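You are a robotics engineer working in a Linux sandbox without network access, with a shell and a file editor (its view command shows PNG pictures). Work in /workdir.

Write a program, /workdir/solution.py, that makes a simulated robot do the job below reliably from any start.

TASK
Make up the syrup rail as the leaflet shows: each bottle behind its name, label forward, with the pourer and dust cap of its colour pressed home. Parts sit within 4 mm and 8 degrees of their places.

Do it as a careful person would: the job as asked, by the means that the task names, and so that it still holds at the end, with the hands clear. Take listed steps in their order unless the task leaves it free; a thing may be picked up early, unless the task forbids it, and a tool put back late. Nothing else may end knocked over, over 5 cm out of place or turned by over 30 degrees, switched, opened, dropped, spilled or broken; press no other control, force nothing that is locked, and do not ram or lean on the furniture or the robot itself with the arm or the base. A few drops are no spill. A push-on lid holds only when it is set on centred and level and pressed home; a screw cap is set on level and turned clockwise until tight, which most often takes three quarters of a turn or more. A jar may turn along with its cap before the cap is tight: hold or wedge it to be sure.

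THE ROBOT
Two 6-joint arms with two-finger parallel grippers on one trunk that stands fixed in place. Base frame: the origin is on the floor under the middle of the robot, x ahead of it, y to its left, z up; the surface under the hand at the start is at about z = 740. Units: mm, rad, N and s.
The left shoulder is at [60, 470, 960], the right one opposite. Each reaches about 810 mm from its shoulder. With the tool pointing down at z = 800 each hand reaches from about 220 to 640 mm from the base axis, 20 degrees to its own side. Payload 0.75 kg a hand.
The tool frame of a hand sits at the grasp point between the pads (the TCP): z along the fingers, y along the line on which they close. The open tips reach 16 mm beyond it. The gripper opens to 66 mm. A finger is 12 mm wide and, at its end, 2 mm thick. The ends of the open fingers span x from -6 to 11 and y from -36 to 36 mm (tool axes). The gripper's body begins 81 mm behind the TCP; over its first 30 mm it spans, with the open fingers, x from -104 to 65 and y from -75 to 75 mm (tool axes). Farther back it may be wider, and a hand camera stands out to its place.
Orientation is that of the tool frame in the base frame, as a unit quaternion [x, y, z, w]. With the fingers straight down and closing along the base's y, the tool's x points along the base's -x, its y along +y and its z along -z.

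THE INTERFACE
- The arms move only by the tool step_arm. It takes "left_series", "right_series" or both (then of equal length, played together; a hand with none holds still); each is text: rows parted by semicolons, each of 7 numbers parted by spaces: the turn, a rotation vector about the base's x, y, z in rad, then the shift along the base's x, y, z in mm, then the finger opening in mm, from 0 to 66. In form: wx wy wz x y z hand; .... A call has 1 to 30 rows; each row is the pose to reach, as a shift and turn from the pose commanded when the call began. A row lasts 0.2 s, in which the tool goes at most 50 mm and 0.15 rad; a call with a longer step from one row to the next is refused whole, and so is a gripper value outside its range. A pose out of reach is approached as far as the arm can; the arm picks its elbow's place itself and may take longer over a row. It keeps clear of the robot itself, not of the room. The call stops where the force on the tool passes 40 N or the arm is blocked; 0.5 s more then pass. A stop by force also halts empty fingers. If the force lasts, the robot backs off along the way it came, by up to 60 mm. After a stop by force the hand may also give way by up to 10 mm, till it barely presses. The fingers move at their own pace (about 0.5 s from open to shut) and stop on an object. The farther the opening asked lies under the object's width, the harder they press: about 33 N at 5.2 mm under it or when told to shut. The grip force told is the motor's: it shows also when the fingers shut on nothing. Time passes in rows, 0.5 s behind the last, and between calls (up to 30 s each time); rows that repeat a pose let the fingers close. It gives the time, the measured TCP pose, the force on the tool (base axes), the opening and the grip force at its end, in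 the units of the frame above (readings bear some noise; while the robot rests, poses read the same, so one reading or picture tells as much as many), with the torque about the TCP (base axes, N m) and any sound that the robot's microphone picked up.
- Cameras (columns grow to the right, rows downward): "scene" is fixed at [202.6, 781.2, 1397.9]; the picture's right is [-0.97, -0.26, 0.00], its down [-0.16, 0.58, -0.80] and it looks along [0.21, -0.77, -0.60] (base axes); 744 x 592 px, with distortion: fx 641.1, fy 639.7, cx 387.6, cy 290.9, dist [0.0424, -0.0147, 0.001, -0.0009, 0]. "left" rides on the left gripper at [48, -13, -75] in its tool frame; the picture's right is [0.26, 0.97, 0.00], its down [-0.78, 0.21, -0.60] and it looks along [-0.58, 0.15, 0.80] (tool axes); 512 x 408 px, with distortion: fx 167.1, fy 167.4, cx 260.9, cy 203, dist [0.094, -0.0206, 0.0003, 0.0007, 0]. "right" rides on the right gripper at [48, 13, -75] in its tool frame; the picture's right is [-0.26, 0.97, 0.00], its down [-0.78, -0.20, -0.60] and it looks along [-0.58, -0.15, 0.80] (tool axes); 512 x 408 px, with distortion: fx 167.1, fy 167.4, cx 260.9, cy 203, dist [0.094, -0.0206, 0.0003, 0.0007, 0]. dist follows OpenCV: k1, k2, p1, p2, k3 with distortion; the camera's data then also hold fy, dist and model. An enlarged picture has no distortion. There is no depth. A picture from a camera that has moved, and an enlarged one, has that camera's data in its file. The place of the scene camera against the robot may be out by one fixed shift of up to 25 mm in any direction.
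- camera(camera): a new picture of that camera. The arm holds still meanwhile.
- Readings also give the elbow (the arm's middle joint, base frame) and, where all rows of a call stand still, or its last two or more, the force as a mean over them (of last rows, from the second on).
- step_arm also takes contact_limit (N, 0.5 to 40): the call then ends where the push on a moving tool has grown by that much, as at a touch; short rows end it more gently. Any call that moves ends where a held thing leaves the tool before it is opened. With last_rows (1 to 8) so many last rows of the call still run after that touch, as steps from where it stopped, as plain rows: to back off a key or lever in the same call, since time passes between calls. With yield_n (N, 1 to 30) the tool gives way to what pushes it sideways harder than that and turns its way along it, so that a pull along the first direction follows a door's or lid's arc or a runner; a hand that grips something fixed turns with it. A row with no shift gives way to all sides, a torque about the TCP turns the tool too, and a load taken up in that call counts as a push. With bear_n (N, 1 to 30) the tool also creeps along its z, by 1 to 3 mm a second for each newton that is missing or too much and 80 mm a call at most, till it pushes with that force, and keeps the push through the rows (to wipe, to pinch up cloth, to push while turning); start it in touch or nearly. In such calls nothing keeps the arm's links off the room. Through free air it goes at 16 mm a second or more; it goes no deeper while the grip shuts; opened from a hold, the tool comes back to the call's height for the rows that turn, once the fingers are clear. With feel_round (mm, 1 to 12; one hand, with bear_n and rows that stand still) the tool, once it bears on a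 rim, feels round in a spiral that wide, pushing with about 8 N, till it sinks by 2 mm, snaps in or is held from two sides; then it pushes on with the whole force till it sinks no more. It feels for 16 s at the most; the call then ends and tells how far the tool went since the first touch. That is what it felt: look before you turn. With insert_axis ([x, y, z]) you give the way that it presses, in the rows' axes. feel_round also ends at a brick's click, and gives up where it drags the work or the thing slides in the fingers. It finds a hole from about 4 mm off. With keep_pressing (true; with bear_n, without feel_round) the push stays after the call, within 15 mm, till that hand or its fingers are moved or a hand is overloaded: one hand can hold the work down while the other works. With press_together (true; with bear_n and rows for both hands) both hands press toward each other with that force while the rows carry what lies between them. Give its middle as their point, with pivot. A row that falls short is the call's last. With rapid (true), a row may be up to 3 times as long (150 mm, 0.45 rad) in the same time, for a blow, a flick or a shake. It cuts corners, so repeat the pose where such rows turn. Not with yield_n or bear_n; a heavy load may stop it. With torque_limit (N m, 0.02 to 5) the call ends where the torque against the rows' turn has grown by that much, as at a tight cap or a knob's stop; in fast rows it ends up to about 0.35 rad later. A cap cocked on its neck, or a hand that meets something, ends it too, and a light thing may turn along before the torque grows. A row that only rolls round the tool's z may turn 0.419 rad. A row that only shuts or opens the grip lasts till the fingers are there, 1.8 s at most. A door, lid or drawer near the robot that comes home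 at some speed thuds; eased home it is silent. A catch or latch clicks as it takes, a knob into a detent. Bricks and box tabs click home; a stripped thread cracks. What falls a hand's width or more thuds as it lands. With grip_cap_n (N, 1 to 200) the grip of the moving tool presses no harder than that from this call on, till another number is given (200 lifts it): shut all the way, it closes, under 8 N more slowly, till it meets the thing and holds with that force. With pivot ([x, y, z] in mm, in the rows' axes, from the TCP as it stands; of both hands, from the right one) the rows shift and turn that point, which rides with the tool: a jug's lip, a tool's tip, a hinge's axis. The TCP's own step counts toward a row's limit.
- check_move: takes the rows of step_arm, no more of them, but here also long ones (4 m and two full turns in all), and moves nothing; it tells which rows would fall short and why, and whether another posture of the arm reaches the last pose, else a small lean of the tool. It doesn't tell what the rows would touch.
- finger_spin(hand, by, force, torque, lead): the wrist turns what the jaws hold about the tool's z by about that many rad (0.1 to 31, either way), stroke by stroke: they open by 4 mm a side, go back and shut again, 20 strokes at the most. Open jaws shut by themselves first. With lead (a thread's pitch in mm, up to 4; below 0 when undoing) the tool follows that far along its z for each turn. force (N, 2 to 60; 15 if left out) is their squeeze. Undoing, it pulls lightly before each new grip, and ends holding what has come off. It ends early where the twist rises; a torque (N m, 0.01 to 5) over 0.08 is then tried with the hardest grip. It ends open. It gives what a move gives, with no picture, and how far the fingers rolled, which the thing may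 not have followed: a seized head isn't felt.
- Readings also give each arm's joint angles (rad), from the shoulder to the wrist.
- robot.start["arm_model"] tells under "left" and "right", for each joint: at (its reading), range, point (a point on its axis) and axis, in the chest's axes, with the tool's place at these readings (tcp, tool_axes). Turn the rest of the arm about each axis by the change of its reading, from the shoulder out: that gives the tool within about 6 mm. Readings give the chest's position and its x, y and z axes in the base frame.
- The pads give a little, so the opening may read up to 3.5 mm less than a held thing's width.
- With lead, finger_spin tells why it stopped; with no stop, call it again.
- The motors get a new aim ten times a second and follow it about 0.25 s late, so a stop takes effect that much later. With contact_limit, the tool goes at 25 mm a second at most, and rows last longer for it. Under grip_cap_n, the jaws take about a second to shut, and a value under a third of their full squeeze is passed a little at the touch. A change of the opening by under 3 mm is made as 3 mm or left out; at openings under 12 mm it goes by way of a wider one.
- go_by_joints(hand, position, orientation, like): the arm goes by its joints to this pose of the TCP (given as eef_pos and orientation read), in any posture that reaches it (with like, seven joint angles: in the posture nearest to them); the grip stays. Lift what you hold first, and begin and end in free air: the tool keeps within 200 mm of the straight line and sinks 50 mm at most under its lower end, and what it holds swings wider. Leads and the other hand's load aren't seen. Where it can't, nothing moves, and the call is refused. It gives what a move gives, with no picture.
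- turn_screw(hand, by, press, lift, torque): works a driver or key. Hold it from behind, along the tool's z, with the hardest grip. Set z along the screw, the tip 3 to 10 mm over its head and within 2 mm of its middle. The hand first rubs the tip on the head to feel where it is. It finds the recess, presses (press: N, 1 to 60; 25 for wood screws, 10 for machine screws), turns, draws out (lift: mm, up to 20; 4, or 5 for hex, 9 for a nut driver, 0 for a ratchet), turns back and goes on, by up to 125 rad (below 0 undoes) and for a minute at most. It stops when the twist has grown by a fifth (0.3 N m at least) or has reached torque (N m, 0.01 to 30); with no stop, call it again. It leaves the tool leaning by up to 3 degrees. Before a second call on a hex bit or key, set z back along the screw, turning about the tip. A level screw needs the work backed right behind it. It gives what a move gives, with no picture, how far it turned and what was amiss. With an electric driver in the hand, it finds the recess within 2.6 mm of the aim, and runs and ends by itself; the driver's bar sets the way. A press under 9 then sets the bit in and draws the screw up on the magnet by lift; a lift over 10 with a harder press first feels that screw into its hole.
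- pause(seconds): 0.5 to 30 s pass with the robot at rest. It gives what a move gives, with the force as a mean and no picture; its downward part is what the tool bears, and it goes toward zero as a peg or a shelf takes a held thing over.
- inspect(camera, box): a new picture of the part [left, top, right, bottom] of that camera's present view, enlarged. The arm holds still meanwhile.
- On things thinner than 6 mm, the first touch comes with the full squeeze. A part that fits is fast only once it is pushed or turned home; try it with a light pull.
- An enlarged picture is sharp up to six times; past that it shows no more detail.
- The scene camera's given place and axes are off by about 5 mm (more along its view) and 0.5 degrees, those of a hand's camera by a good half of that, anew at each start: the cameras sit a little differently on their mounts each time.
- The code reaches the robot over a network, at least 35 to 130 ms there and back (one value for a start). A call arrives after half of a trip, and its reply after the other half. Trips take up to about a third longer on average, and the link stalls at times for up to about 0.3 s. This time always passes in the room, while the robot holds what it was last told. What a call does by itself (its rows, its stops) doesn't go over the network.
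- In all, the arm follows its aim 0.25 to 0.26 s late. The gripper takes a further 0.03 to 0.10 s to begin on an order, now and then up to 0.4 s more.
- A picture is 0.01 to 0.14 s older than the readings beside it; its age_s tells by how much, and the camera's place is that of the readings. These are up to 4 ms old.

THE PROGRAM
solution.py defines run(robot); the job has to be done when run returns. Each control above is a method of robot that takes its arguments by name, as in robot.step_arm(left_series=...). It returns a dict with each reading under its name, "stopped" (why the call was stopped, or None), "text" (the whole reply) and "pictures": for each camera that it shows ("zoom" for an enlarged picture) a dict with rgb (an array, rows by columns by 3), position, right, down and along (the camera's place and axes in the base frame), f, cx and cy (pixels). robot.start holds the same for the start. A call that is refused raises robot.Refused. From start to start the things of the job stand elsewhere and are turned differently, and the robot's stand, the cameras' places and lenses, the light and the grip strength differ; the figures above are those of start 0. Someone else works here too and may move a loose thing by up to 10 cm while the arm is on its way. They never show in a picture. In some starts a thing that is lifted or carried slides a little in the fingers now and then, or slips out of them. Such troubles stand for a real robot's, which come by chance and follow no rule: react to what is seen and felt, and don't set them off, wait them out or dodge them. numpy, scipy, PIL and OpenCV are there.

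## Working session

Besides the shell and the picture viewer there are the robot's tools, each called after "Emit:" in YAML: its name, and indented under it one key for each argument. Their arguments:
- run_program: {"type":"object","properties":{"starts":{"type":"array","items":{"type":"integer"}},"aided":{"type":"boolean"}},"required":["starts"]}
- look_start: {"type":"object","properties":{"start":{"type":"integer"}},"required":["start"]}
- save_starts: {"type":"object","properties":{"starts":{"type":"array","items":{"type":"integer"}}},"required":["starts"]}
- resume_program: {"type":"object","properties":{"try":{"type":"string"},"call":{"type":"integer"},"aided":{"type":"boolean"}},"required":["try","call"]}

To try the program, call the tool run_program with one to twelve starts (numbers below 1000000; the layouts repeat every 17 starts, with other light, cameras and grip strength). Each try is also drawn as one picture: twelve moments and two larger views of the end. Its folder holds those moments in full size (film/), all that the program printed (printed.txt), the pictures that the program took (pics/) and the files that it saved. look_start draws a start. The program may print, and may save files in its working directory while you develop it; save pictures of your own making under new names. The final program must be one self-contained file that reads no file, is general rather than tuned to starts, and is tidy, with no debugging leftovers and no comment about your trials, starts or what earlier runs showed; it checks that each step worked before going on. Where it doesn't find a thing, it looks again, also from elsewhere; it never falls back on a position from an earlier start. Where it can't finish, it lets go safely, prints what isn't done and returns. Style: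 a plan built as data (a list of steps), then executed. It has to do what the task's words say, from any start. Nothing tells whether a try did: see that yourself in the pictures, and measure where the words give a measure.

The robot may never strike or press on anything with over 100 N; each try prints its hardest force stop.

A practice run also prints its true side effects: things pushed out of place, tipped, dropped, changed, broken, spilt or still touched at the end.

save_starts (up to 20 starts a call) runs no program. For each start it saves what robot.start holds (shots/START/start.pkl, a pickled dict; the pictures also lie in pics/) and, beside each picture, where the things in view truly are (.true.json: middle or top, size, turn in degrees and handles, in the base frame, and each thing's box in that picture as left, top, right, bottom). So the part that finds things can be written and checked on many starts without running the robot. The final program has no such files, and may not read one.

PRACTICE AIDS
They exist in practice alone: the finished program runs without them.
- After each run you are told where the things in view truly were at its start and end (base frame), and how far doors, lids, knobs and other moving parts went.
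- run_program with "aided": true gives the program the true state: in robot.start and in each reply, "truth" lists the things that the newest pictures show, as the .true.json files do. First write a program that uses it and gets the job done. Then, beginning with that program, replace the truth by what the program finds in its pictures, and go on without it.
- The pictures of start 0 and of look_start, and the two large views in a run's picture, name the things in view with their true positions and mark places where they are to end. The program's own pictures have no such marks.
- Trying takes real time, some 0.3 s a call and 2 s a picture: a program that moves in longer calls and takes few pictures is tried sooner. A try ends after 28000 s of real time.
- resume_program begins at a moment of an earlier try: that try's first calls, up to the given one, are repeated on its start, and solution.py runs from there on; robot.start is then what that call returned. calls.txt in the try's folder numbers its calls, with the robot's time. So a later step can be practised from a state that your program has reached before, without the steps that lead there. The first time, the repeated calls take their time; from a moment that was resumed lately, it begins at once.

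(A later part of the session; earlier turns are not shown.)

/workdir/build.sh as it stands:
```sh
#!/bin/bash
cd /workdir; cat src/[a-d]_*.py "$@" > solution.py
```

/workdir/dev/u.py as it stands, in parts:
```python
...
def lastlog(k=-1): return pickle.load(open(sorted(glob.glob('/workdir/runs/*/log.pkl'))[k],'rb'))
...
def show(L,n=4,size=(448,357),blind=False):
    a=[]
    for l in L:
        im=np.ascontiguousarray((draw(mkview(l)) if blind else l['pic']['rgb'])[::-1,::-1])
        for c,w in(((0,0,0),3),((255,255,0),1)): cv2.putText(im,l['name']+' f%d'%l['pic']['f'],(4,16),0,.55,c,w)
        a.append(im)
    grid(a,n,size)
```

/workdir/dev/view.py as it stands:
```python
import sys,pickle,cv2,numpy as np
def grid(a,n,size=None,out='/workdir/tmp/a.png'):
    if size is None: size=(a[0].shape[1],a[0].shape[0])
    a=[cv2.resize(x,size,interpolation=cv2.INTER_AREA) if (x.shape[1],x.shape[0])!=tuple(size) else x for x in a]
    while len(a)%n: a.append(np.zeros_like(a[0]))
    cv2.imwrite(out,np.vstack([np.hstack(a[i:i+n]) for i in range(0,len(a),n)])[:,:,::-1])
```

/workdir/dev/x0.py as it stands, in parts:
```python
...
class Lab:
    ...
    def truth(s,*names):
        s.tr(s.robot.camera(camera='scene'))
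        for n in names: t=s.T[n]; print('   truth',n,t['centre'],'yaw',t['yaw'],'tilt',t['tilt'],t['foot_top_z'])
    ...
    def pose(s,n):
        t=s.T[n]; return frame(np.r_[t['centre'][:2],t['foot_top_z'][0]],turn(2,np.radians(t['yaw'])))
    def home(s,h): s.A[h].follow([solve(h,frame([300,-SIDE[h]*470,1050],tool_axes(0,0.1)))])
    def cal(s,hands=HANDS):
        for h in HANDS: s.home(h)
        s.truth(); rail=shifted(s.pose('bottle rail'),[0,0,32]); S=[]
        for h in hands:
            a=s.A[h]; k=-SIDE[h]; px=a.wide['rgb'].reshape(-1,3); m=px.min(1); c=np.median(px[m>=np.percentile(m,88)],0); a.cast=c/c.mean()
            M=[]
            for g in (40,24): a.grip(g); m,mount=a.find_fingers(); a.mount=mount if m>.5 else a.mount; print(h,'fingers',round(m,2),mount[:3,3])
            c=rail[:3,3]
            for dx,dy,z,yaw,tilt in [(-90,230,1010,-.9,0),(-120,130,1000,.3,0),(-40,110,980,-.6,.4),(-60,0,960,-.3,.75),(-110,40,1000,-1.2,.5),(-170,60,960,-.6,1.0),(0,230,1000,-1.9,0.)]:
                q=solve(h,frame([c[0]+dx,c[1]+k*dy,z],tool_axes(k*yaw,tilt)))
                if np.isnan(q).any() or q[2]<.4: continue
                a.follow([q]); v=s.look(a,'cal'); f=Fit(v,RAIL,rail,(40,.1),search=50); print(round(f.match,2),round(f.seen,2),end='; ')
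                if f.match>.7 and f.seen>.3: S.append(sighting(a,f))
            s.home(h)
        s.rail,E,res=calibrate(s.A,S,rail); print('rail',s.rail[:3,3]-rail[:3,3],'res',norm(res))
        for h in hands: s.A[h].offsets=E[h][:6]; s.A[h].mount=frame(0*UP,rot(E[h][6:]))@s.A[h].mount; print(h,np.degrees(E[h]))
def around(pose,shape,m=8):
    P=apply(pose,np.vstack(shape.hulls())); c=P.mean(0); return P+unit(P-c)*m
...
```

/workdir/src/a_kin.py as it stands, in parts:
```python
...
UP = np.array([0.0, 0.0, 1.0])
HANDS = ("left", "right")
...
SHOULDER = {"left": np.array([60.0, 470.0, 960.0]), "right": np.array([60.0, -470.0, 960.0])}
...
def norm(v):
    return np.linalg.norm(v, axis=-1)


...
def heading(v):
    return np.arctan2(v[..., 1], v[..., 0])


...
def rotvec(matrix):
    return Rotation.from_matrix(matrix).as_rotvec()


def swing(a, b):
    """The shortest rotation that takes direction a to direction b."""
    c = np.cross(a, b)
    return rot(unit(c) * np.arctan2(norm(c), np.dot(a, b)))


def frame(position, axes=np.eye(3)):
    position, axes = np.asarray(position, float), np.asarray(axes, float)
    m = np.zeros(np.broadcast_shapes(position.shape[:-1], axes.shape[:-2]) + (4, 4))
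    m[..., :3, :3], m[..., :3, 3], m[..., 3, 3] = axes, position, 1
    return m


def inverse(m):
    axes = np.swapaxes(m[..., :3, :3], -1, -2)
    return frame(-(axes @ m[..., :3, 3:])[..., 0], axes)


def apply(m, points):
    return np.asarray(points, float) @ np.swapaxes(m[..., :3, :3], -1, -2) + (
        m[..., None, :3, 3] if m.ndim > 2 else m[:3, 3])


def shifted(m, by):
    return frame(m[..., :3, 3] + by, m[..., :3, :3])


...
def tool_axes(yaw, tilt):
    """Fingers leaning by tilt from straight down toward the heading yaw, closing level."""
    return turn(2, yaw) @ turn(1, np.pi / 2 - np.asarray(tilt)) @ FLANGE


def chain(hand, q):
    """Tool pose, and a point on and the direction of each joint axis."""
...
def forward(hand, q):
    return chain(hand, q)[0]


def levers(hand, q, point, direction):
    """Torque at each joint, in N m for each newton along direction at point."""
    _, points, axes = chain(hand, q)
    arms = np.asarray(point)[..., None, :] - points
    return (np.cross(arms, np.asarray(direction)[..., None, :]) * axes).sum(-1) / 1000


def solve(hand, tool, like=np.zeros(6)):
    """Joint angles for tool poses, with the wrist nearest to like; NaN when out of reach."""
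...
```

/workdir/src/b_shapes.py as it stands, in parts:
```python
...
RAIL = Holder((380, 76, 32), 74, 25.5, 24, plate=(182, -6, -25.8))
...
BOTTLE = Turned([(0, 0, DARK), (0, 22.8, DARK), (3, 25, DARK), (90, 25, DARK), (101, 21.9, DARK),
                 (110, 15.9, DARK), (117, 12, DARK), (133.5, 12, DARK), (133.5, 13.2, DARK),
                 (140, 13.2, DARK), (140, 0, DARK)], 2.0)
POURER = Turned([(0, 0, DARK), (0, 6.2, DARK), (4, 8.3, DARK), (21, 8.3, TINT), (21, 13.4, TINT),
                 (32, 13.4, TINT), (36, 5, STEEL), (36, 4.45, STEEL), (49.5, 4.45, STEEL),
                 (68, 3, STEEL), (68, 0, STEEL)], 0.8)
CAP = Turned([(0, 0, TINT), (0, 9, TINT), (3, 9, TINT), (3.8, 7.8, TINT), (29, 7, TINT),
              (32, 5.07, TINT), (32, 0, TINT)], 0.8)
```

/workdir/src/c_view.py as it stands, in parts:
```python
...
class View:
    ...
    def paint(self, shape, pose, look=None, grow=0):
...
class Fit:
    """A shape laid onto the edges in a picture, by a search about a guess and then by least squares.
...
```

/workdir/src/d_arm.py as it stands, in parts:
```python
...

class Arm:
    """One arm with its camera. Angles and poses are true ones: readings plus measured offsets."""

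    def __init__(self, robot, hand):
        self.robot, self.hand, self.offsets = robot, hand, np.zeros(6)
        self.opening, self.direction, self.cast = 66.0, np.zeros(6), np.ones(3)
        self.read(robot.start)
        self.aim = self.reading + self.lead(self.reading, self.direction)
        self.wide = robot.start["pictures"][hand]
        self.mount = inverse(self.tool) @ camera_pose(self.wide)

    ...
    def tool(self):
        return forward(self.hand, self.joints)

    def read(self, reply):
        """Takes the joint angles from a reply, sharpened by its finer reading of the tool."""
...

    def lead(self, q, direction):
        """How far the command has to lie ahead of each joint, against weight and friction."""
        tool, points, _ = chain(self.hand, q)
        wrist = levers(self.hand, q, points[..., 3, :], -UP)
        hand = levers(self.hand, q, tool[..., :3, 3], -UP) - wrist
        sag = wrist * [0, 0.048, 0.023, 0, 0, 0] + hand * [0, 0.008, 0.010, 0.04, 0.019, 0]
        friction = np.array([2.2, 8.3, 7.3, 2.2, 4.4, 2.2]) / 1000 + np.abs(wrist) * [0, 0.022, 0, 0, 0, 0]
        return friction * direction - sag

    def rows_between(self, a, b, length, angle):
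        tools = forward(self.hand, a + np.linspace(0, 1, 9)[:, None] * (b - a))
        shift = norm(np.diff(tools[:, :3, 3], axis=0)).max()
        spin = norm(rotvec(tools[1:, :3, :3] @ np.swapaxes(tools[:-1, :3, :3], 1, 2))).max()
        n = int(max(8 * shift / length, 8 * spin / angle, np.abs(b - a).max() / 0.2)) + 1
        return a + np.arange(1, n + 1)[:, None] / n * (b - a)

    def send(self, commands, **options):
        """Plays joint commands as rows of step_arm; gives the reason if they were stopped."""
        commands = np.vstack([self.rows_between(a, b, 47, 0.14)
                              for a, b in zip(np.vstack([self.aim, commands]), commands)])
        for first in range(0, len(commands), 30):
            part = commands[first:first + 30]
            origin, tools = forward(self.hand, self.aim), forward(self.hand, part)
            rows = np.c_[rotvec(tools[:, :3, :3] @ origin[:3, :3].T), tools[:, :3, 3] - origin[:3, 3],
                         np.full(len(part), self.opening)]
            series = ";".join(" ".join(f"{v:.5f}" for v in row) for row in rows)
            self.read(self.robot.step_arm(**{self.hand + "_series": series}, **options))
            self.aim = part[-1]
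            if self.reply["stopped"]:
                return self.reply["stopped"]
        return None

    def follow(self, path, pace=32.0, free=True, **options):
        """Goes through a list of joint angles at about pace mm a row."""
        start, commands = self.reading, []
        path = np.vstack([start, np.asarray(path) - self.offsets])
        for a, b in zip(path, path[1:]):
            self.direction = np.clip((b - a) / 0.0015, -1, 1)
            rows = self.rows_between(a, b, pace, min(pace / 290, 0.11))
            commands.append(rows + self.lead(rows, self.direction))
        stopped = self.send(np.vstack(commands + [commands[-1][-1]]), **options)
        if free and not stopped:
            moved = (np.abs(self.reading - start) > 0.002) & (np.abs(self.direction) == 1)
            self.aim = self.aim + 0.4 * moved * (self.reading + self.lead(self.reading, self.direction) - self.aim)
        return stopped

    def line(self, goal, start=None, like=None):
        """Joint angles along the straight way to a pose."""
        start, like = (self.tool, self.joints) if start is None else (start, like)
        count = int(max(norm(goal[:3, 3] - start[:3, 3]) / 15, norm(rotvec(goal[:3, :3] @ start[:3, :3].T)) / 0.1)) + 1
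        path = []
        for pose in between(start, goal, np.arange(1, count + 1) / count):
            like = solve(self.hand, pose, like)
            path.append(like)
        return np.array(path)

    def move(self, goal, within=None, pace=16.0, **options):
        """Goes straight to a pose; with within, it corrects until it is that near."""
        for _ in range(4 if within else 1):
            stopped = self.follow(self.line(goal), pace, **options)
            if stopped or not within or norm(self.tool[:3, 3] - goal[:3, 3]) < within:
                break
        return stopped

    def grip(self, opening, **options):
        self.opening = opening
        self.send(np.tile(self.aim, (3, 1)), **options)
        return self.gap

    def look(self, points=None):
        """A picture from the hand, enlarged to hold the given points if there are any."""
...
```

View /workdir/tmp/a.png

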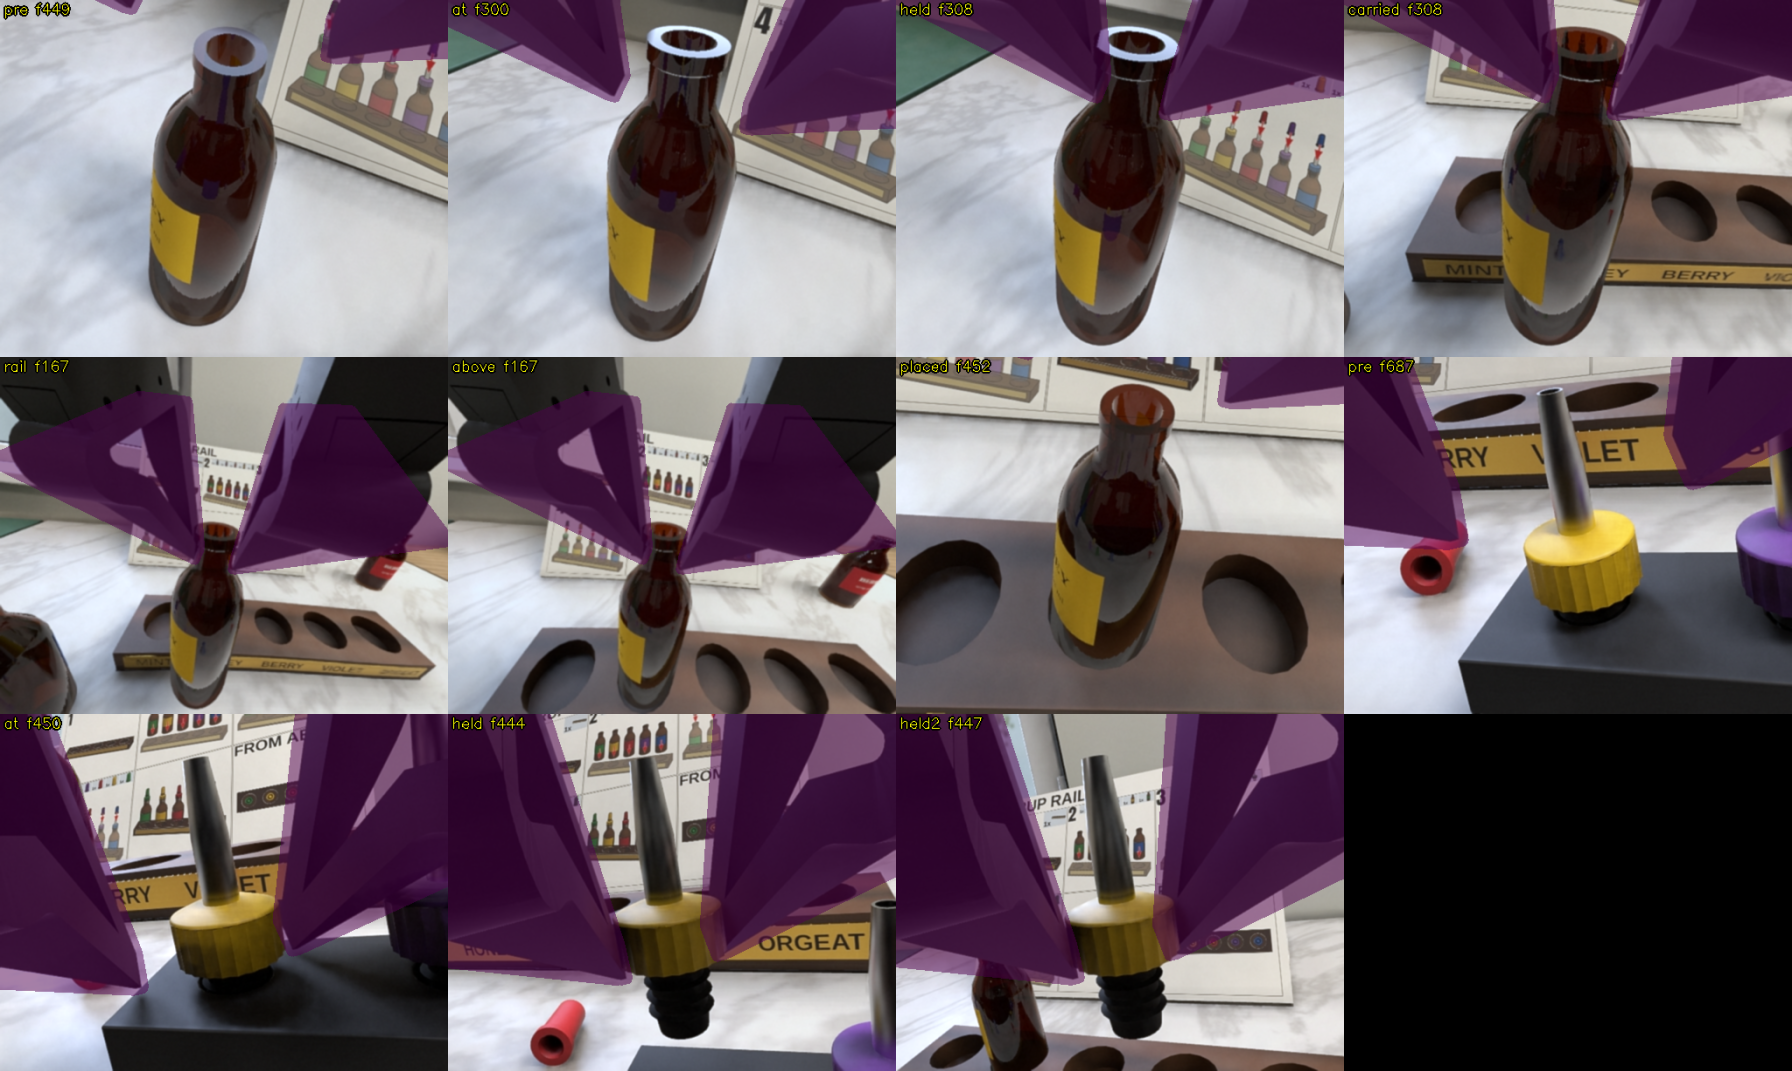

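```bash
cd /workdir; cat > dev/x2.py <<'E'
def run2(b):
    for h in HANDS: b.home(h)
    a=b.A['right']; a.grip(0); D=[]
    def rec(t): D.append((t,a.reading.copy(),a.aim.copy(),a.force.copy(),np.array(a.reply['right_ft_torque']),a.reply['stopped'],a.reply['time']))
    for p,yaw,tilt in [((380,-420),0,0),((520,-420),.6,.6),((560,-420),-.4,.9)]:
        G=frame([*p,765],tool_axes(yaw,tilt)); a.follow([solve('right',shifted(G,[0,0,150]))]); a.move(shifted(G,[0,0,15]),within=1); rec('free')
        z=[a.tool[2,3]]
        for k in range(3): a.read(b.robot.pause(seconds=2)); z.append(a.tool[2,3])
        a.move(shifted(G,[0,0,25])); z.append(a.tool[2,3]); a.send([a.reading+a.lead(a.reading,0)]); z.append(a.tool[2,3])
        for k in range(3): a.read(b.robot.pause(seconds=2)); z.append(a.tool[2,3])
        print(np.array(z))
        a.move(G); A0=forward('right',a.aim); q0=a.aim
        for d in [(0,0,-8),(0,0,-16),(0,0,-24),(0,0,-32),(0,0,-40),(0,10,-40),(0,-10,-40),(8,0,-40),(-8,0,-40),(0,0,-50),(0,0,-60),(0,0,-70)]:
            q=solve('right',shifted(A0,d),q0); s=a.send([(a.aim+q)/2,q,q,q]); rec(d); print(d,a.tool[:3,3]-G[:3,3],a.force,np.degrees(rotvec(a.tool[:3,:3]@G[:3,:3].T)),s or '')
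            if s or norm(a.force)>30: break
        a.move(shifted(G,[0,0,60]),free=False); a.move(shifted(G,[0,0,150]))
    pickle.dump(D,open('push.pkl','wb'))
E
./build.sh dev/x0.py dev/x2.py
```

```text
(no output)
```

Emit:
run_program:
  starts: [0]
  aided: true

```text
start 0: the program ran to its end; ended at 104 s after 53 calls; force stops 1, the hardest at 40 N; side effects: none; picture: runs/013_start0/film.png
truly, at the start (base frame, mm): bottle rail middle [503.0, 85.0, 756.0], turned -95.0 degrees; mint bottle middle [489.0, -303.0, 810.0], turned 22.0 degrees; honey bottle middle [581.0, 352.0, 810.0], turned -153.0 degrees; berry bottle middle [626.0, -229.0, 810.0], turned -98.0 degrees; violet bottle middle [474.0, 462.0, 810.0], turned -86.0 degrees; orgeat bottle middle [454.0, 326.0, 810.0], turned 103.0 degrees; green pourer middle [340.0, -170.0, 779.0], turned -91.0 degrees; green dust cap middle [366.0, 260.0, 756.0], turned -95.0 degrees; yellow pourer middle [343.0, -20.0, 779.0], turned -91.0 degrees; yellow dust cap middle [325.0, 330.0, 756.0], turned -94.0 degrees; red pourer middle [339.0, -220.0, 779.0], turned -91.0 degrees; red dust cap middle [390.0, 52.0, 748.0], turned 13.0 degrees; purple pourer middle [342.0, -70.0, 779.0], turned -91.0 degrees; purple dust cap middle [383.0, 298.0, 756.0], turned -94.0 degrees; blue pourer middle [341.0, -120.0, 779.0], turned -91.0 degrees; blue dust cap middle [344.0, 200.0, 756.0], turned -88.0 degrees
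truly, at the end (base frame, mm): bottle rail middle [503.0, 85.0, 756.0], turned -95.0 degrees; honey bottle middle [581.0, 352.0, 810.0], turned -153.0 degrees; berry bottle middle [626.0, -229.0, 810.0], turned -98.0 degrees; violet bottle middle [474.0, 462.0, 810.0], turned -86.0 degrees; orgeat bottle middle [454.0, 326.0, 810.0], turned 103.0 degrees; green pourer middle [340.0, -170.0, 779.0], turned -91.0 degrees; green dust cap middle [366.0, 260.0, 756.0], turned -95.0 degrees; yellow pourer middle [343.0, -20.0, 779.0], turned -91.0 degrees; yellow dust cap middle [325.0, 330.0, 756.0], turned -94.0 degrees; red pourer middle [339.0, -220.0, 779.0], turned -91.0 degrees; red dust cap middle [390.0, 52.0, 748.0], turned 13.0 degrees; purple pourer middle [342.0, -70.0, 779.0], turned -91.0 degrees; purple dust cap middle [383.0, 298.0, 756.0], turned -94.0 degrees; blue pourer middle [341.0, -120.0, 779.0], turned -91.0 degrees; blue dust cap middle [344.0, 200.0, 756.0], turned -88.0 degrees; pourer block middle [341.0, -120.0, 749.0], turned -91.0 degrees
[779.07 779.48 779.98 780.47 787.57 787.76 787.86 788.12 788.4 ]
(0, 0, -8) [-0.4  -0.66 -8.5 ] [2.2 0.  5.1] [-0.21  0.02  0.01] 
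(0, 0, -16) [ 0.1  -0.9  -8.88] [-7.6 -2.  34.5] [-0.23 -0.2   0.02] 
[779.82 779.82 780.   780.26 787.52 787.98 787.95 788.04 788.1 ]
(0, 0, -8) [ 0.89 -0.48 -6.14] [-9.9  0.5  8.3] [ 0.03 -0.22 -0.15] 
(0, 0, -16) [ 3.1  -0.47 -6.88] [-21.3  -3.   24.4] [ 0.08 -0.99  0.03] 
[780.5  780.49 780.57 780.69 785.71 785.56 785.83 786.18 786.47]
(0, 0, -8) [ 1.33  0.24 -5.81] [-6.9 -2.7  7.3] [ 0.04 -0.06 -0.1 ] 
(0, 0, -16) [ 1.55  0.13 -7.56] [-19.1  -2.3  18.2] [-0.02 -0.64 -0.24] 
(0, 0, -24) [ 4.47  3.   -7.1 ] [ 1.5  1.3 -0.1] [-0.19 -1.63  0.01] stopped in row 4 (right hand): the force on the tool passed its limit at 40 N (the readings are from after the stop); the commanded pose is now the measured one
```

```bash
cd /workdir; cat > tmp/t.py <<'E'
exec(open('dev/u.py').read())
D=pickle.load(open('runs/013_start0/push.pkl','rb'))
class S: hand='right'
for t,q,aim,F,M,st,tm in D:
    tool,pts,ax=chain('right',q); tau=-(levers('right',q,tool[:3,3],F)+ax@M)
    print(t,'tau',tau,'dq',(aim-q-Arm.lead(S,q,0))*1000,'down',levers('right',q,tool[:3,3],-UP))
E
python3 tmp/t.py; sed -n 1,12p runs/013_start0/calls.txt | cut -c1-200
```

```text
free tau [-0.37 -2.03 -0.35 -0.08  0.62  0.03] dq [ -1.02 -18.43  -2.25   3.46   3.16   1.84] down [ 0.    0.32  0.17  0.   -0.   -0.  ]
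(0, 0, -8) tau [ 0.15  1.8   1.48  0.    0.14 -0.04] dq [-1.28 14.52  5.91  9.2  -3.35 -6.83] down [ 0.    0.32  0.15  0.   -0.   -0.  ]
(0, 0, -16) tau [ 0.28  8.7   0.84  0.03 -2.42 -0.01] dq [ -0.88  39.01   3.99  11.22 -22.13  -8.04] down [ 0.    0.32  0.15  0.    0.   -0.  ]
free tau [ 0.18 -0.59  2.16 -0.21  0.89  0.06] dq [  0.11 -12.78   5.68  -3.56   1.68   4.72] down [ 0.    0.46  0.26 -0.04 -0.03 -0.  ]
(0, 0, -8) tau [-0.72  1.73 -2.22  0.22 -1.03 -0.08] dq [ 1.57 19.01 -6.96  0.01 -4.22 -1.47] down [ 0.    0.46  0.25 -0.03 -0.05  0.  ]
(0, 0, -16) tau [ 0.36  6.63 -3.21  0.52 -1.24 -0.  ] dq [ 2.67 35.73 -8.71  7.14 -7.59 -5.91] down [ 0.    0.46  0.25 -0.03 -0.05 -0.  ]
free tau [ 0.85  0.9  -1.89 -0.45  0.67  0.04] dq [-0.34 16.16 -7.49 -2.1  -0.46  2.38] down [0.   0.49 0.27 0.05 0.13 0.  ]
(0, 0, -8) tau [ 0.93  1.97 -1.18 -0.41  0.63 -0.04] dq [ 0.03 19.13 -4.35 -9.41 -6.13  9.79] down [ 0.    0.49  0.25  0.05  0.13 -0.  ]
(0, 0, -16) tau [ 0.2   4.86 -3.09 -0.84  1.32 -0.01] dq [ -1.62  34.19 -11.69 -12.33  -0.73  11.28] down [ 0.    0.49  0.25  0.05  0.14 -0.  ]
(0, 0, -24) tau [-0.63  0.47  0.84  0.32  0.07  0.04] dq [ -7.75  49.53 -11.95 -14.73   6.4   16.65] down [0.   0.5  0.25 0.05 0.14 0.  ]
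1 2.8 s step_arm
2 6.5 s step_arm
3 8.1 s step_arm
4 10.3 s step_arm
5 12.9 s step_arm
6 13.9 s step_arm
7 14.9 s step_arm
8 15.9 s step_arm
9 18.4 s pause
10 21.0 s pause
11 23.5 s pause
12 24.6 s step_arm
```

```bash
cd /workdir; python3 - <<'E'
s=open('src/d_arm.py').read()
s=s.replace('''        self.opening, self.direction, self.cast = 66.0, np.zeros(6), np.ones(3)
        self.read(robot.start)
        self.aim = self.reading + self.lead(self.reading, self.direction)''','''        self.opening, self.load, self.cast = 66.0, 0.0, np.ones(3)
        self.read(robot.start)
        self.aim = self.reading + self.lead(self.reading, 0)''')
s=s.replace('''    def lead(self, q, direction):
        """How far the command has to lie ahead of each joint, against weight and friction."""''','''    def lead(self, q, direction, push=0.0):
        """How far the command has to lie ahead of each joint: for weight, friction and a push down."""''')
s=s.replace("return friction * direction - sag","return friction * direction - sag + (wrist + hand) * (push - self.load) / STIFFNESS")
s=s.replace('''

class Arm:''','''
STIFFNESS = np.array([200.0, 265.0, 227.0, 55.0, 115.0, 10.0])


class Arm:''')
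s=s.replace('''            if self.reply["stopped"]:
                return''','''            if self.reply["stopped"]:
                self.aim = self.reading
                return''')
a=s.index("    def follow("); b=s.index("    def line(")
s=s[:a]+'''    def follow(self, path, pace=32.0, free=True, **options):
        """Goes through a list of joint angles at about pace mm a row, and rests there."""
        start, commands = self.reading, []
        path = np.vstack([start, np.asarray(path) - self.offsets])
        for a, b in zip(path, path[1:]):
            direction = np.clip((b - a) / 0.0015, -1, 1)
            rows = self.rows_between(a, b, pace, min(pace / 290, 0.11))
            commands.append(rows + self.lead(rows, direction))
        last = commands[-1][-1]
        stopped = self.send(np.vstack(commands + [last, last, b + self.lead(b, 0)]), **options)
        if free and not stopped:
            moved = (np.abs(self.reading - start) > 0.002) & (np.abs(direction) == 1)
            self.aim = self.aim + 0.4 * moved * (self.reading - b)
        return stopped

    def bear(self, goal, forces):
        """Aims at a pose while pushing straight down with one force after the other."""
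        q = solve(self.hand, goal, self.joints) - self.offsets
        direction = np.sign(solve(self.hand, shifted(goal, -UP), self.joints) - self.offsets - q)
        return self.send([q + self.lead(q, direction, force) for force in forces])

'''+s[b:]
open('src/d_arm.py','w').write(s)
E
cat >> dev/x0.py <<'E'
def say(a,t): print(t,'tcp',a.tool[:3,3],'F',a.force,'gap',a.gap,a.reply['stopped'] or '',{k:v for k,v in a.reply.items() if 'sound' in k or 'hear' in k} or '')
def pick(b,a,n,shape,z,tilt,dyaw,col=None,opening=44,load=0):
    h=a.hand; P=b.pose(n); yaw=heading(P[:3,3]-SHOULDER[h])+dyaw
    G=frame(P[:3,3]+UP*z,tool_axes(yaw,tilt)); a.opening=opening; pre=G@frame([0,0,-70])
    a.follow([solve(h,shifted(pre,[0,0,1000-pre[2,3]])),solve(h,pre)])
    v=b.look(a,'pre',around(P,shape)); f=Fit(v,shape,P,(8,.02),col,search=12); print(n,round(f.match,2),f.pose[:3,3]-P[:3,3],end=' ')
    G=frame(apply(f.pose,UP*z),G[:3,:3]); a.move(G,within=1); t=a.tool[:3,3]; print('miss',t-G[:3,3],end=' '); a.grip(0); print('jump',a.tool[:3,3]-t,a.gap)
    H=inverse(a.tool)@f.pose; a.load=load; a.move(shifted(G,[0,0,55])); 
    H=held(b,a,H,shape,col,z); a.move(shifted(G,[-20,0,1020-G[2,3]])); return H
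def held(b,a,H,shape,col,z):
    v=b.look(a,'held',around(a.tool@H,shape)); f=Fit(v,shape,a.tool@H,(4,.08),col,search=6); H2=inverse(a.tool)@f.pose; print('held',round(f.match,2),apply(H2,UP*z),'axis',np.degrees(f.pose[:2,2])); return H2
def over(target,H,yaw,tilt):
    R=tool_axes(yaw,tilt); R=swing(R@H[:3,2],UP)@R; return frame(target-R@H[:3,3],R)
def seat_bottle(b,a,n,k):
    H=pick(b,a,n,BOTTLE,130,.5,.25,opening=50,load=2.5); h=a.hand
    well=b.rail@frame([k*74,0,-22]); yaw=heading(well[:3,3]-SHOULDER[h])+.25; W=over(well[:3,3],H,yaw,.5)
    a.follow([solve(h,shifted(W,[-60,40,130])),solve(h,shifted(W,[-60,30,45]))])
    v=b.look(a,'rail'); f=Fit(v,RAIL,b.rail,(5,.015),search=8,blind=v.paint(BOTTLE,a.tool@H,grow=4)); well=f.pose@frame([k*74,0,-22]); W=over(well[:3,3],H,yaw,.5)
    a.move(shifted(W,[0,0,30]),within=.7); a.move(shifted(W,[0,0,-2]),pace=6,free=False); print('seat',a.tool[:3,3]-W[:3,3]); a.load=0
    a.grip(50); a.move(W@frame([0,0,-60])); a.move(shifted(a.tool,[-30,30,90])); b.truth(n); return frame(well[:3,3])
E
cat > dev/x3.py <<'E'
def run2(b):
    b.cal(['left']); a=b.A['left']; B=seat_bottle(b,a,'honey bottle',-1); yaw=heading(B[:3,3]-SHOULDER['left'])+.25
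    for n,shape,z,tilt,dyaw,top,under in(('yellow pourer',POURER,36,.6,.45,140,BOTTLE),('yellow dust cap',CAP,26,.6,.3,68,POURER)):
        H=pick(b,a,n,shape,z,tilt,dyaw,'yellow',40 if z>30 else 32)
        W=over(apply(B,UP*top),H,yaw,tilt); a.follow([solve('left',shifted(W,[0,0,12]))]); H=held(b,a,H,shape,'yellow',z)
        for k in range(2):
            v=b.look(a,'aim',apply(B,[[x,y,zz] for x in(-22,22) for y in(-22,22) for zz in(top-50,top+15)]))
            f=Fit(v,under,B,(4,.01),'yellow',search=6,blind=v.paint(shape,a.tool@H,grow=4)); print('target',round(f.match,2),round(f.seen,2),apply(f.pose,UP*top)-apply(B,UP*top)); B=f.pose
            W=over(apply(B,UP*top),H,yaw,tilt); a.move(shifted(W,[0,0,4]),within=.6)
        a.move(shifted(W,[0,0,-6]),pace=3,free=False); print('down',a.tool[:3,3]-W[:3,3],a.force)
        for F in (3,6,10,15,20,25,30):
            s=a.bear(frame(np.r_[W[:2,3],a.tool[2,3]-1],W[:3,:3]),[F-2,F,F,F]); print(F,a.tool[:3,3]-W[:3,3],a.force,np.degrees(rotvec(a.tool[:3,:3]@W[:3,:3].T)),s or '',a.reply['text'][-90:] if 'click' in a.reply['text'] else '')
            if F in(10,20,30): b.look(a,f'F{F}',apply(B,[[x,y,zz] for x in(-22,22) for y in(-22,22) for zz in(top-40,top+35)]))
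            if s: break
        a.bear(a.tool,[15,5,0,0]); a.grip(44); a.move(a.tool@frame([0,0,-60])); b.truth(n); b.look(a,'done',apply(B,[[x,y,zz] for x in(-22,22) for y in(-22,22) for zz in(top-50,top+45)]))
        a.move(shifted(a.tool,[-30,30,50])); B=frame(apply(B,UP*119))
    print(a.reply.keys())
E
./build.sh dev/x0.py dev/x3.py
```

```text
(no output)
```

Emit:
run_program:
  starts: [0]
  aided: true

```text
start 0: the program ran to its end; ended at 260 s after 112 calls; force stops 2, the hardest at 42 N; side effects: none; picture: runs/014_start0/film.png
truly, at the start (base frame, mm): bottle rail middle [503.0, 85.0, 756.0], turned -95.0 degrees; mint bottle middle [489.0, -303.0, 810.0], turned 22.0 degrees; honey bottle middle [581.0, 352.0, 810.0], turned -153.0 degrees; berry bottle middle [626.0, -229.0, 810.0], turned -98.0 degrees; violet bottle middle [474.0, 462.0, 810.0], turned -86.0 degrees; orgeat bottle middle [454.0, 326.0, 810.0], turned 103.0 degrees; green pourer middle [340.0, -170.0, 779.0], turned -91.0 degrees; green dust cap middle [366.0, 260.0, 756.0], turned -95.0 degrees; yellow pourer middle [343.0, -20.0, 779.0], turned -91.0 degrees; yellow dust cap middle [325.0, 330.0, 756.0], turned -94.0 degrees; red pourer middle [339.0, -220.0, 779.0], turned -91.0 degrees; red dust cap middle [390.0, 52.0, 748.0], turned 13.0 degrees; purple pourer middle [342.0, -70.0, 779.0], turned -91.0 degrees; purple dust cap middle [383.0, 298.0, 756.0], turned -94.0 degrees; blue pourer middle [341.0, -120.0, 779.0], turned -91.0 degrees; blue dust cap middle [344.0, 200.0, 756.0], turned -88.0 degrees
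truly, at the end (base frame, mm): bottle rail middle [497.0, 114.0, 756.0], turned -98.0 degrees; mint bottle middle [489.0, -303.0, 810.0], turned 22.0 degrees; honey bottle middle [506.0, 187.0, 820.0], turned 166.0 degrees; berry bottle middle [626.0, -229.0, 810.0], turned -98.0 degrees; violet bottle middle [474.0, 462.0, 810.0], turned -86.0 degrees; orgeat bottle middle [451.0, 331.0, 810.0], turned 103.0 degrees; green pourer middle [340.0, -168.0, 779.0], turned -91.0 degrees; green dust cap middle [366.0, 260.0, 756.0], turned -95.0 degrees; yellow pourer middle [506.0, 187.0, 904.0], turned -98.0 degrees; yellow dust cap middle [325.0, 330.0, 756.0], turned -94.0 degrees; red pourer middle [339.0, -218.0, 779.0], turned -91.0 degrees; red dust cap middle [390.0, 52.0, 748.0], turned 13.0 degrees; purple pourer middle [342.0, -68.0, 779.0], turned -91.0 degrees; purple dust cap middle [383.0, 298.0, 756.0], turned -94.0 degrees; blue pourer middle [341.0, -118.0, 779.0], turned -91.0 degrees; blue dust cap middle [344.0, 200.0, 756.0], turned -88.0 degrees
.29]
0.97 0.16; 1.0 0.77; 0.95 1.0; 1.0 0.42; 0.99 0.74; 1.0 0.87; 1.0 0.69; rail [3.07 2.88 0.  ] res [3.76 1.68 2.11 2.43 4.   2.3 ]
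left [ 0.   -0.07  0.3  -1.06 -0.22 -2.19 -0.24 -0.1   0.02]
honey bottle 0.92 [0.78 3.79 0.1 ] miss [-0.34 -0.23 -1.03] jump [0.57 0.24 2.67] 25.0
held 0.9 [ 1.62 -0.14  0.52] axis [-0.06 -0.5 ]
seat [ 1.43 -1.07  1.34]
   truth honey bottle [510.0, 158.0, 820.0] yaw -179.0 tilt 0 [750.0, 890.0]
yellow pourer 0.73 [1.72 1.38 3.13] miss [ 0.75  0.39 -0.15] jump [-0.02 -0.08 -0.03] 25.3
held 0.88 [ 0.57 -0.2  -0.03] axis [-1.55  0.57]
held 0.84 [ 4.57 -0.25  5.48] axis [ 0.48 -0.08]
target 0.95 0.57 [ 0.74 -0.35  0.52]
target 0.98 0.54 [-0.04  0.2  -0.12]
down [-0.8  -0.66 -5.7 ] [ 1.3 -1.8 -2.1]
3 [ -1.49  -0.02 -10.5 ] [ 2.5 -2.9  4.3] [ 0.22  0.28 -0.18]  
6 [ -1.94   1.78 -17.67] [ 0.7 -0.3  6.1] [0.55 0.37 0.2 ]  
10 [ -1.31   0.14 -18.75] [ 3.2 -4.3 16. ] [ 0.02 -0.12 -0.08]  
15 [ -2.24   0.06 -19.65] [ 5.7 -4.2 20.9] [ 0.14 -0.23 -0.15]  
20 [ -2.22  -0.01 -19.78] [ 2.7 -3.  27.2] [ 0.14 -0.27 -0.21]  
25 [ -2.11   0.18 -20.03] [ 6.8 -6.2 32.1] [-0.03 -0.28 -0.13]  
30 [ -2.91   0.66 -21.01] [-2.9  2.5 -0.1] [ 0.09 -0.23 -0.24] stopped in row 3 (left hand): the force on the tool passed its limit at 40 N (the readings are from after the stop); the commanded pose is now the measured one 
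   truth yellow pourer [509.0, 158.0, 904.0] yaw -85.0 tilt 0 [870.0, 938.0]
yellow dust cap 1.0 [0.35 1.87 1.62] miss [ 128.76 -203.16  190.5 ] jump [-1.34 -2.03  0.63] 0.0
held 0.0 [  96.48  -16.77 -292.89] axis [-43.25  19.71]
  r = _umath_linalg.det(a, signature=signature)
rom_matrix(matrix).as_rotvec()
           ~~~~~~~~~~~~~~~~~~~~^^^^^^^^
  File "scipy/spatial/transform/_rotation.pyx", line 1159, in scipy.spatial.transform._rotation.Rotation.from_matrix
    u, s, vh = gufunc(a, signature=signature)
               ~~~~~~^^^^^^^^^^^^^^^^^^^^^^^^
    raise LinAlgError("SVD did not converge")
numpy.linalg.LinAlgError: SVD did not converge
```

```bash
cd /workdir; tail -22 runs/014_start0/calls.txt | tr '\n' ';'; cat > tmp/t.py <<'E'
exec(open('dev/u.py').read())
L=[l for l in lastlog() if l['name']!='cal']
for l in L[-3:]: print(l['name'],l['reading'],l['tool'][:3,3])
P=np.array([325,330,740.]); G=frame(P+UP*26,tool_axes(heading(P-SHOULDER['left'])+.3,.6))
for d in (70,50,30,0): print(solve('left',G@frame([0,0,-d]),L[-2]['reading']))
show(L[3:15])
E
python3 tmp/t.py
```

```text
91 183.1 s step_arm;92 185.2 s step_arm;93 191.8 s step_arm;94 194.8 s step_arm;95 196.2 s step_arm;96 202.8 s step_arm;97 207.4 s step_arm;98 208.2 s step_arm;99 213.5 s step_arm;100 214.3 s step_arm;101 218.3 s step_arm;102 219.2 s step_arm;103 220.2 s step_arm;104 221.2 s step_arm;105 221.2 s inspect;106 237.1 s step_arm;107 243.7 s step_arm;108 250.2 s step_arm;109 256.8 s step_arm;110 257.8 s step_arm;111 258.8 s step_arm;112 259.7 s step_arm;done [ 0.68  0.23  1.69 -0.27  0.67  0.54] [481.84 171.36 973.08]
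pre [ 0.77 -0.24  2.69  0.56  0.02 -0.03] [276.44 258.32 878.96]
held [ 0.67  0.78  1.34  0.94  1.79 -3.06] [283.92  92.91 896.64]
[ 0.77 -0.07  2.79  1.27 -0.33 -0.75]
[ 0.73  0.05  2.77  0.99 -0.36 -0.49]
[ 0.7   0.16  2.73  0.79 -0.4  -0.31]
[ 0.66  0.31  2.68  0.61 -0.47 -0.16]
```

View /workdir/tmp/a.png

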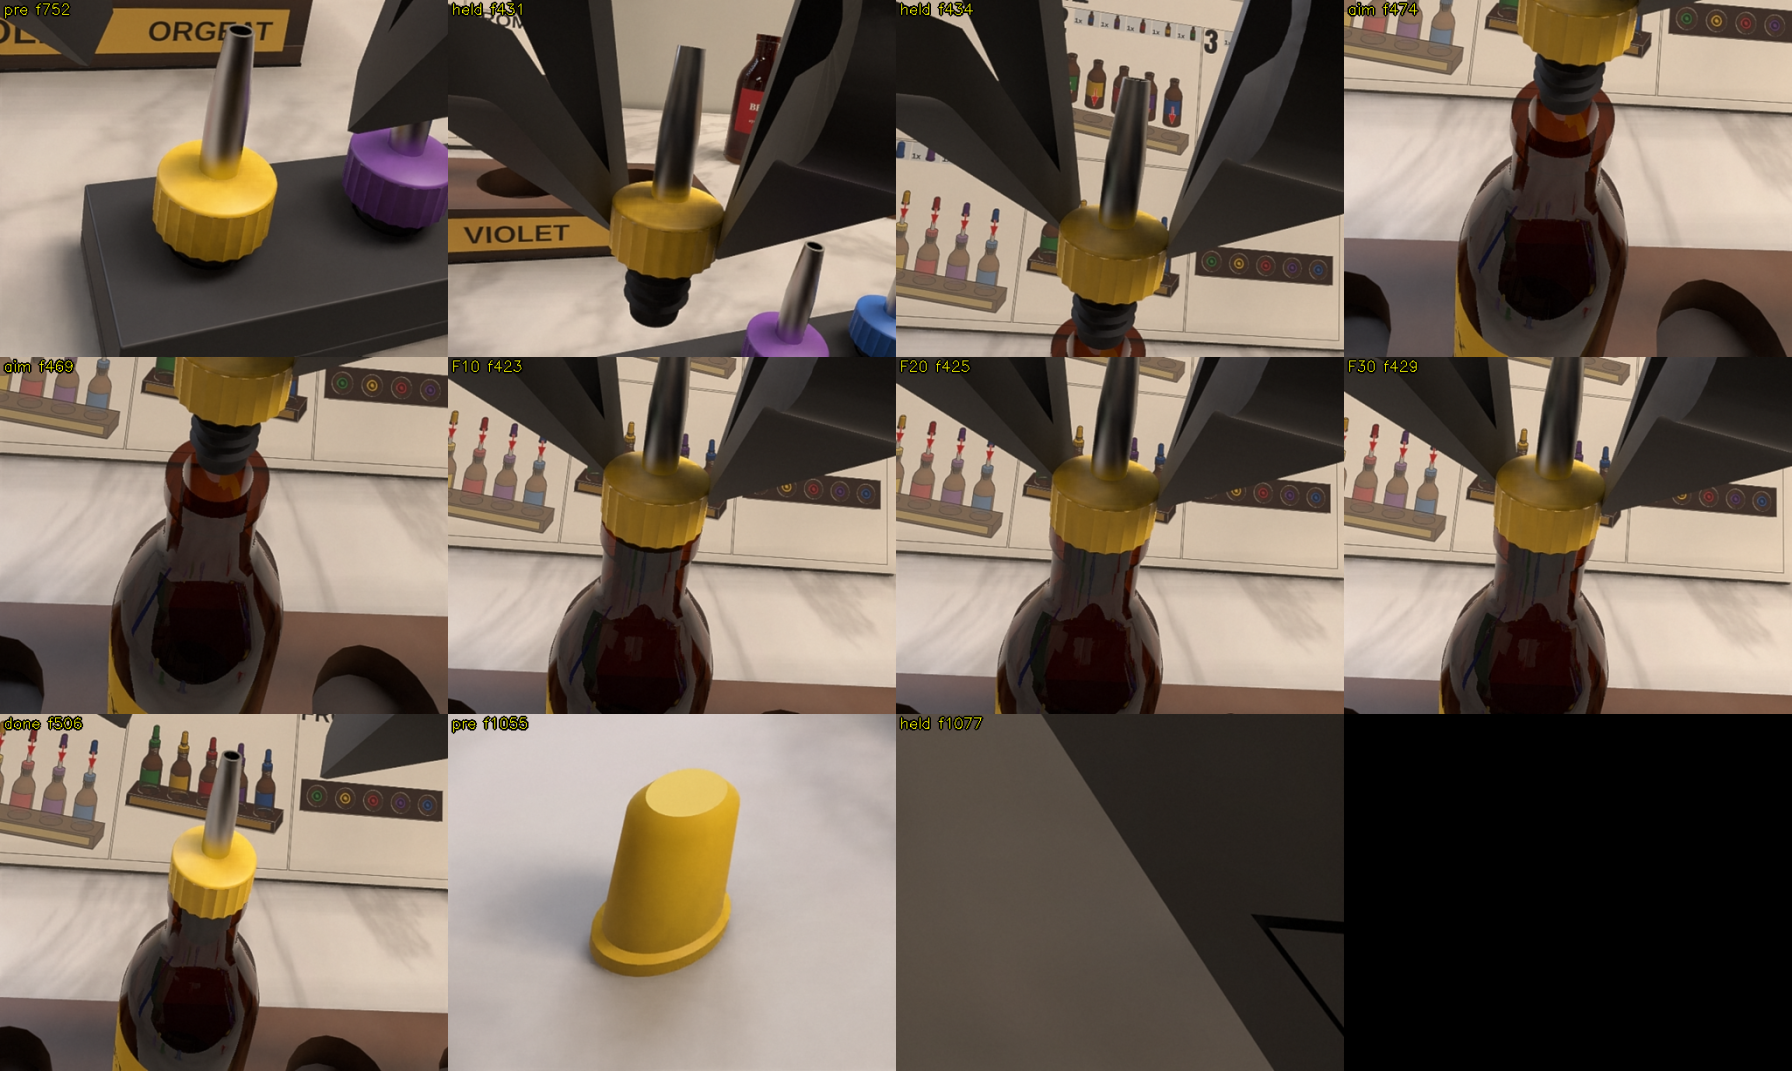

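```bash
cd /workdir; cat > dev/x3.py <<'E'
def chk(b,a,q):
    R=a.rows_between(a.aim,q,120,.3); R=R[np.linspace(0,len(R)-1,min(len(R),30)).astype(int)]; o=forward(a.hand,a.aim); T=forward(a.hand,R)
    rows=np.c_[rotvec(T[:,:3,:3]@o[:3,:3].T),T[:,:3,3]-o[:3,3],[40]*len(R)]
    r=b.robot.check_move(left_series=';'.join(' '.join(f'{v:.5f}' for v in x) for x in rows)); return r
def run2(b):
    b.cal(['left']); a=b.A['left']
    for q in ([.77,-.07,2.79,1.27,.4,-.75],[.77,.1,2.6,0,.4,0],[.77,.1,2.9,0,.4,0],[.77,.3,1.7,2.6,.9,-2.6],[1.5,.3,1.9,0,1.6,0]):
        r=chk(b,a,np.array(q)); print(q,r['text'][:250])
    print({k:v for k,v in r.items() if k!='text'})
    B=seat_bottle(b,a,'honey bottle',-1); yaw=heading(B[:3,3]-SHOULDER['left'])+.25
    for n,shape,z,tilt,dyaw,top,under in(('yellow pourer',POURER,34,.5,.45,140,BOTTLE),('yellow dust cap',CAP,24,.0,.0,68,POURER)):
        H=pick(b,a,n,shape,z,tilt,dyaw,'yellow',40 if z>30 else 32)
        W=over(apply(B,UP*top),H,yaw,tilt); a.follow([solve('left',shifted(W,[0,0,14]))]); H=held(b,a,H,shape,'yellow',z)
        for k in range(2):
            v=b.look(a,'aim',apply(B,[[x,y,zz] for x in(-22,22) for y in(-22,22) for zz in(top-50,top+15)]))
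            f=Fit(v,under,B,(4,.01),'yellow',search=6,blind=v.paint(shape,a.tool@H,grow=4)); print('target',round(f.match,2),round(f.seen,2),apply(f.pose,UP*top)-apply(B,UP*top)); B=f.pose
            W=over(apply(B,UP*top),H,yaw,tilt); a.move(shifted(W,[0,0,4]),within=.6)
        a.move(shifted(W,[0,0,-6]),pace=3,free=False); print('down',a.tool[:3,3]-W[:3,3],a.force)
        for F in (3,6,9,12,15,20) if z<30 else (4,10,20):
            s=a.bear(frame(np.r_[W[:2,3],a.tool[2,3]-1],W[:3,:3]),[F-2,F,F,F]); print(F,a.tool[:3,3]-W[:3,3],a.force,s or '',a.reply['text'][-90:] if 'click' in a.reply['text'] else '')
            if F in(6,12,20): b.look(a,f'F{F}',apply(B,[[x,y,zz] for x in(-22,22) for y in(-22,22) for zz in(top-40,top+35)]))
            if s: break
        a.bear(a.tool,[15,5,0,0]); a.grip(44); a.move(a.tool@frame([0,0,-60])); b.truth(n); b.look(a,'done',apply(B,[[x,y,zz] for x in(-22,22) for y in(-22,22) for zz in(top-50,top+45)]))
        a.move(shifted(a.tool,[-50,50,20])); B=frame(apply(B,UP*120))
E
sed -i "s/pick(b,a,n,BOTTLE,130/pick(b,a,n,BOTTLE,135/; s/print(round(f.match,2),round(f.seen,2),end='; ')/pass/; s/; print(h,'fingers',round(m,2),mount\[:3,3\])//" dev/x0.py; ./build.sh dev/x0.py dev/x3.py
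```

```text
(no output)
```

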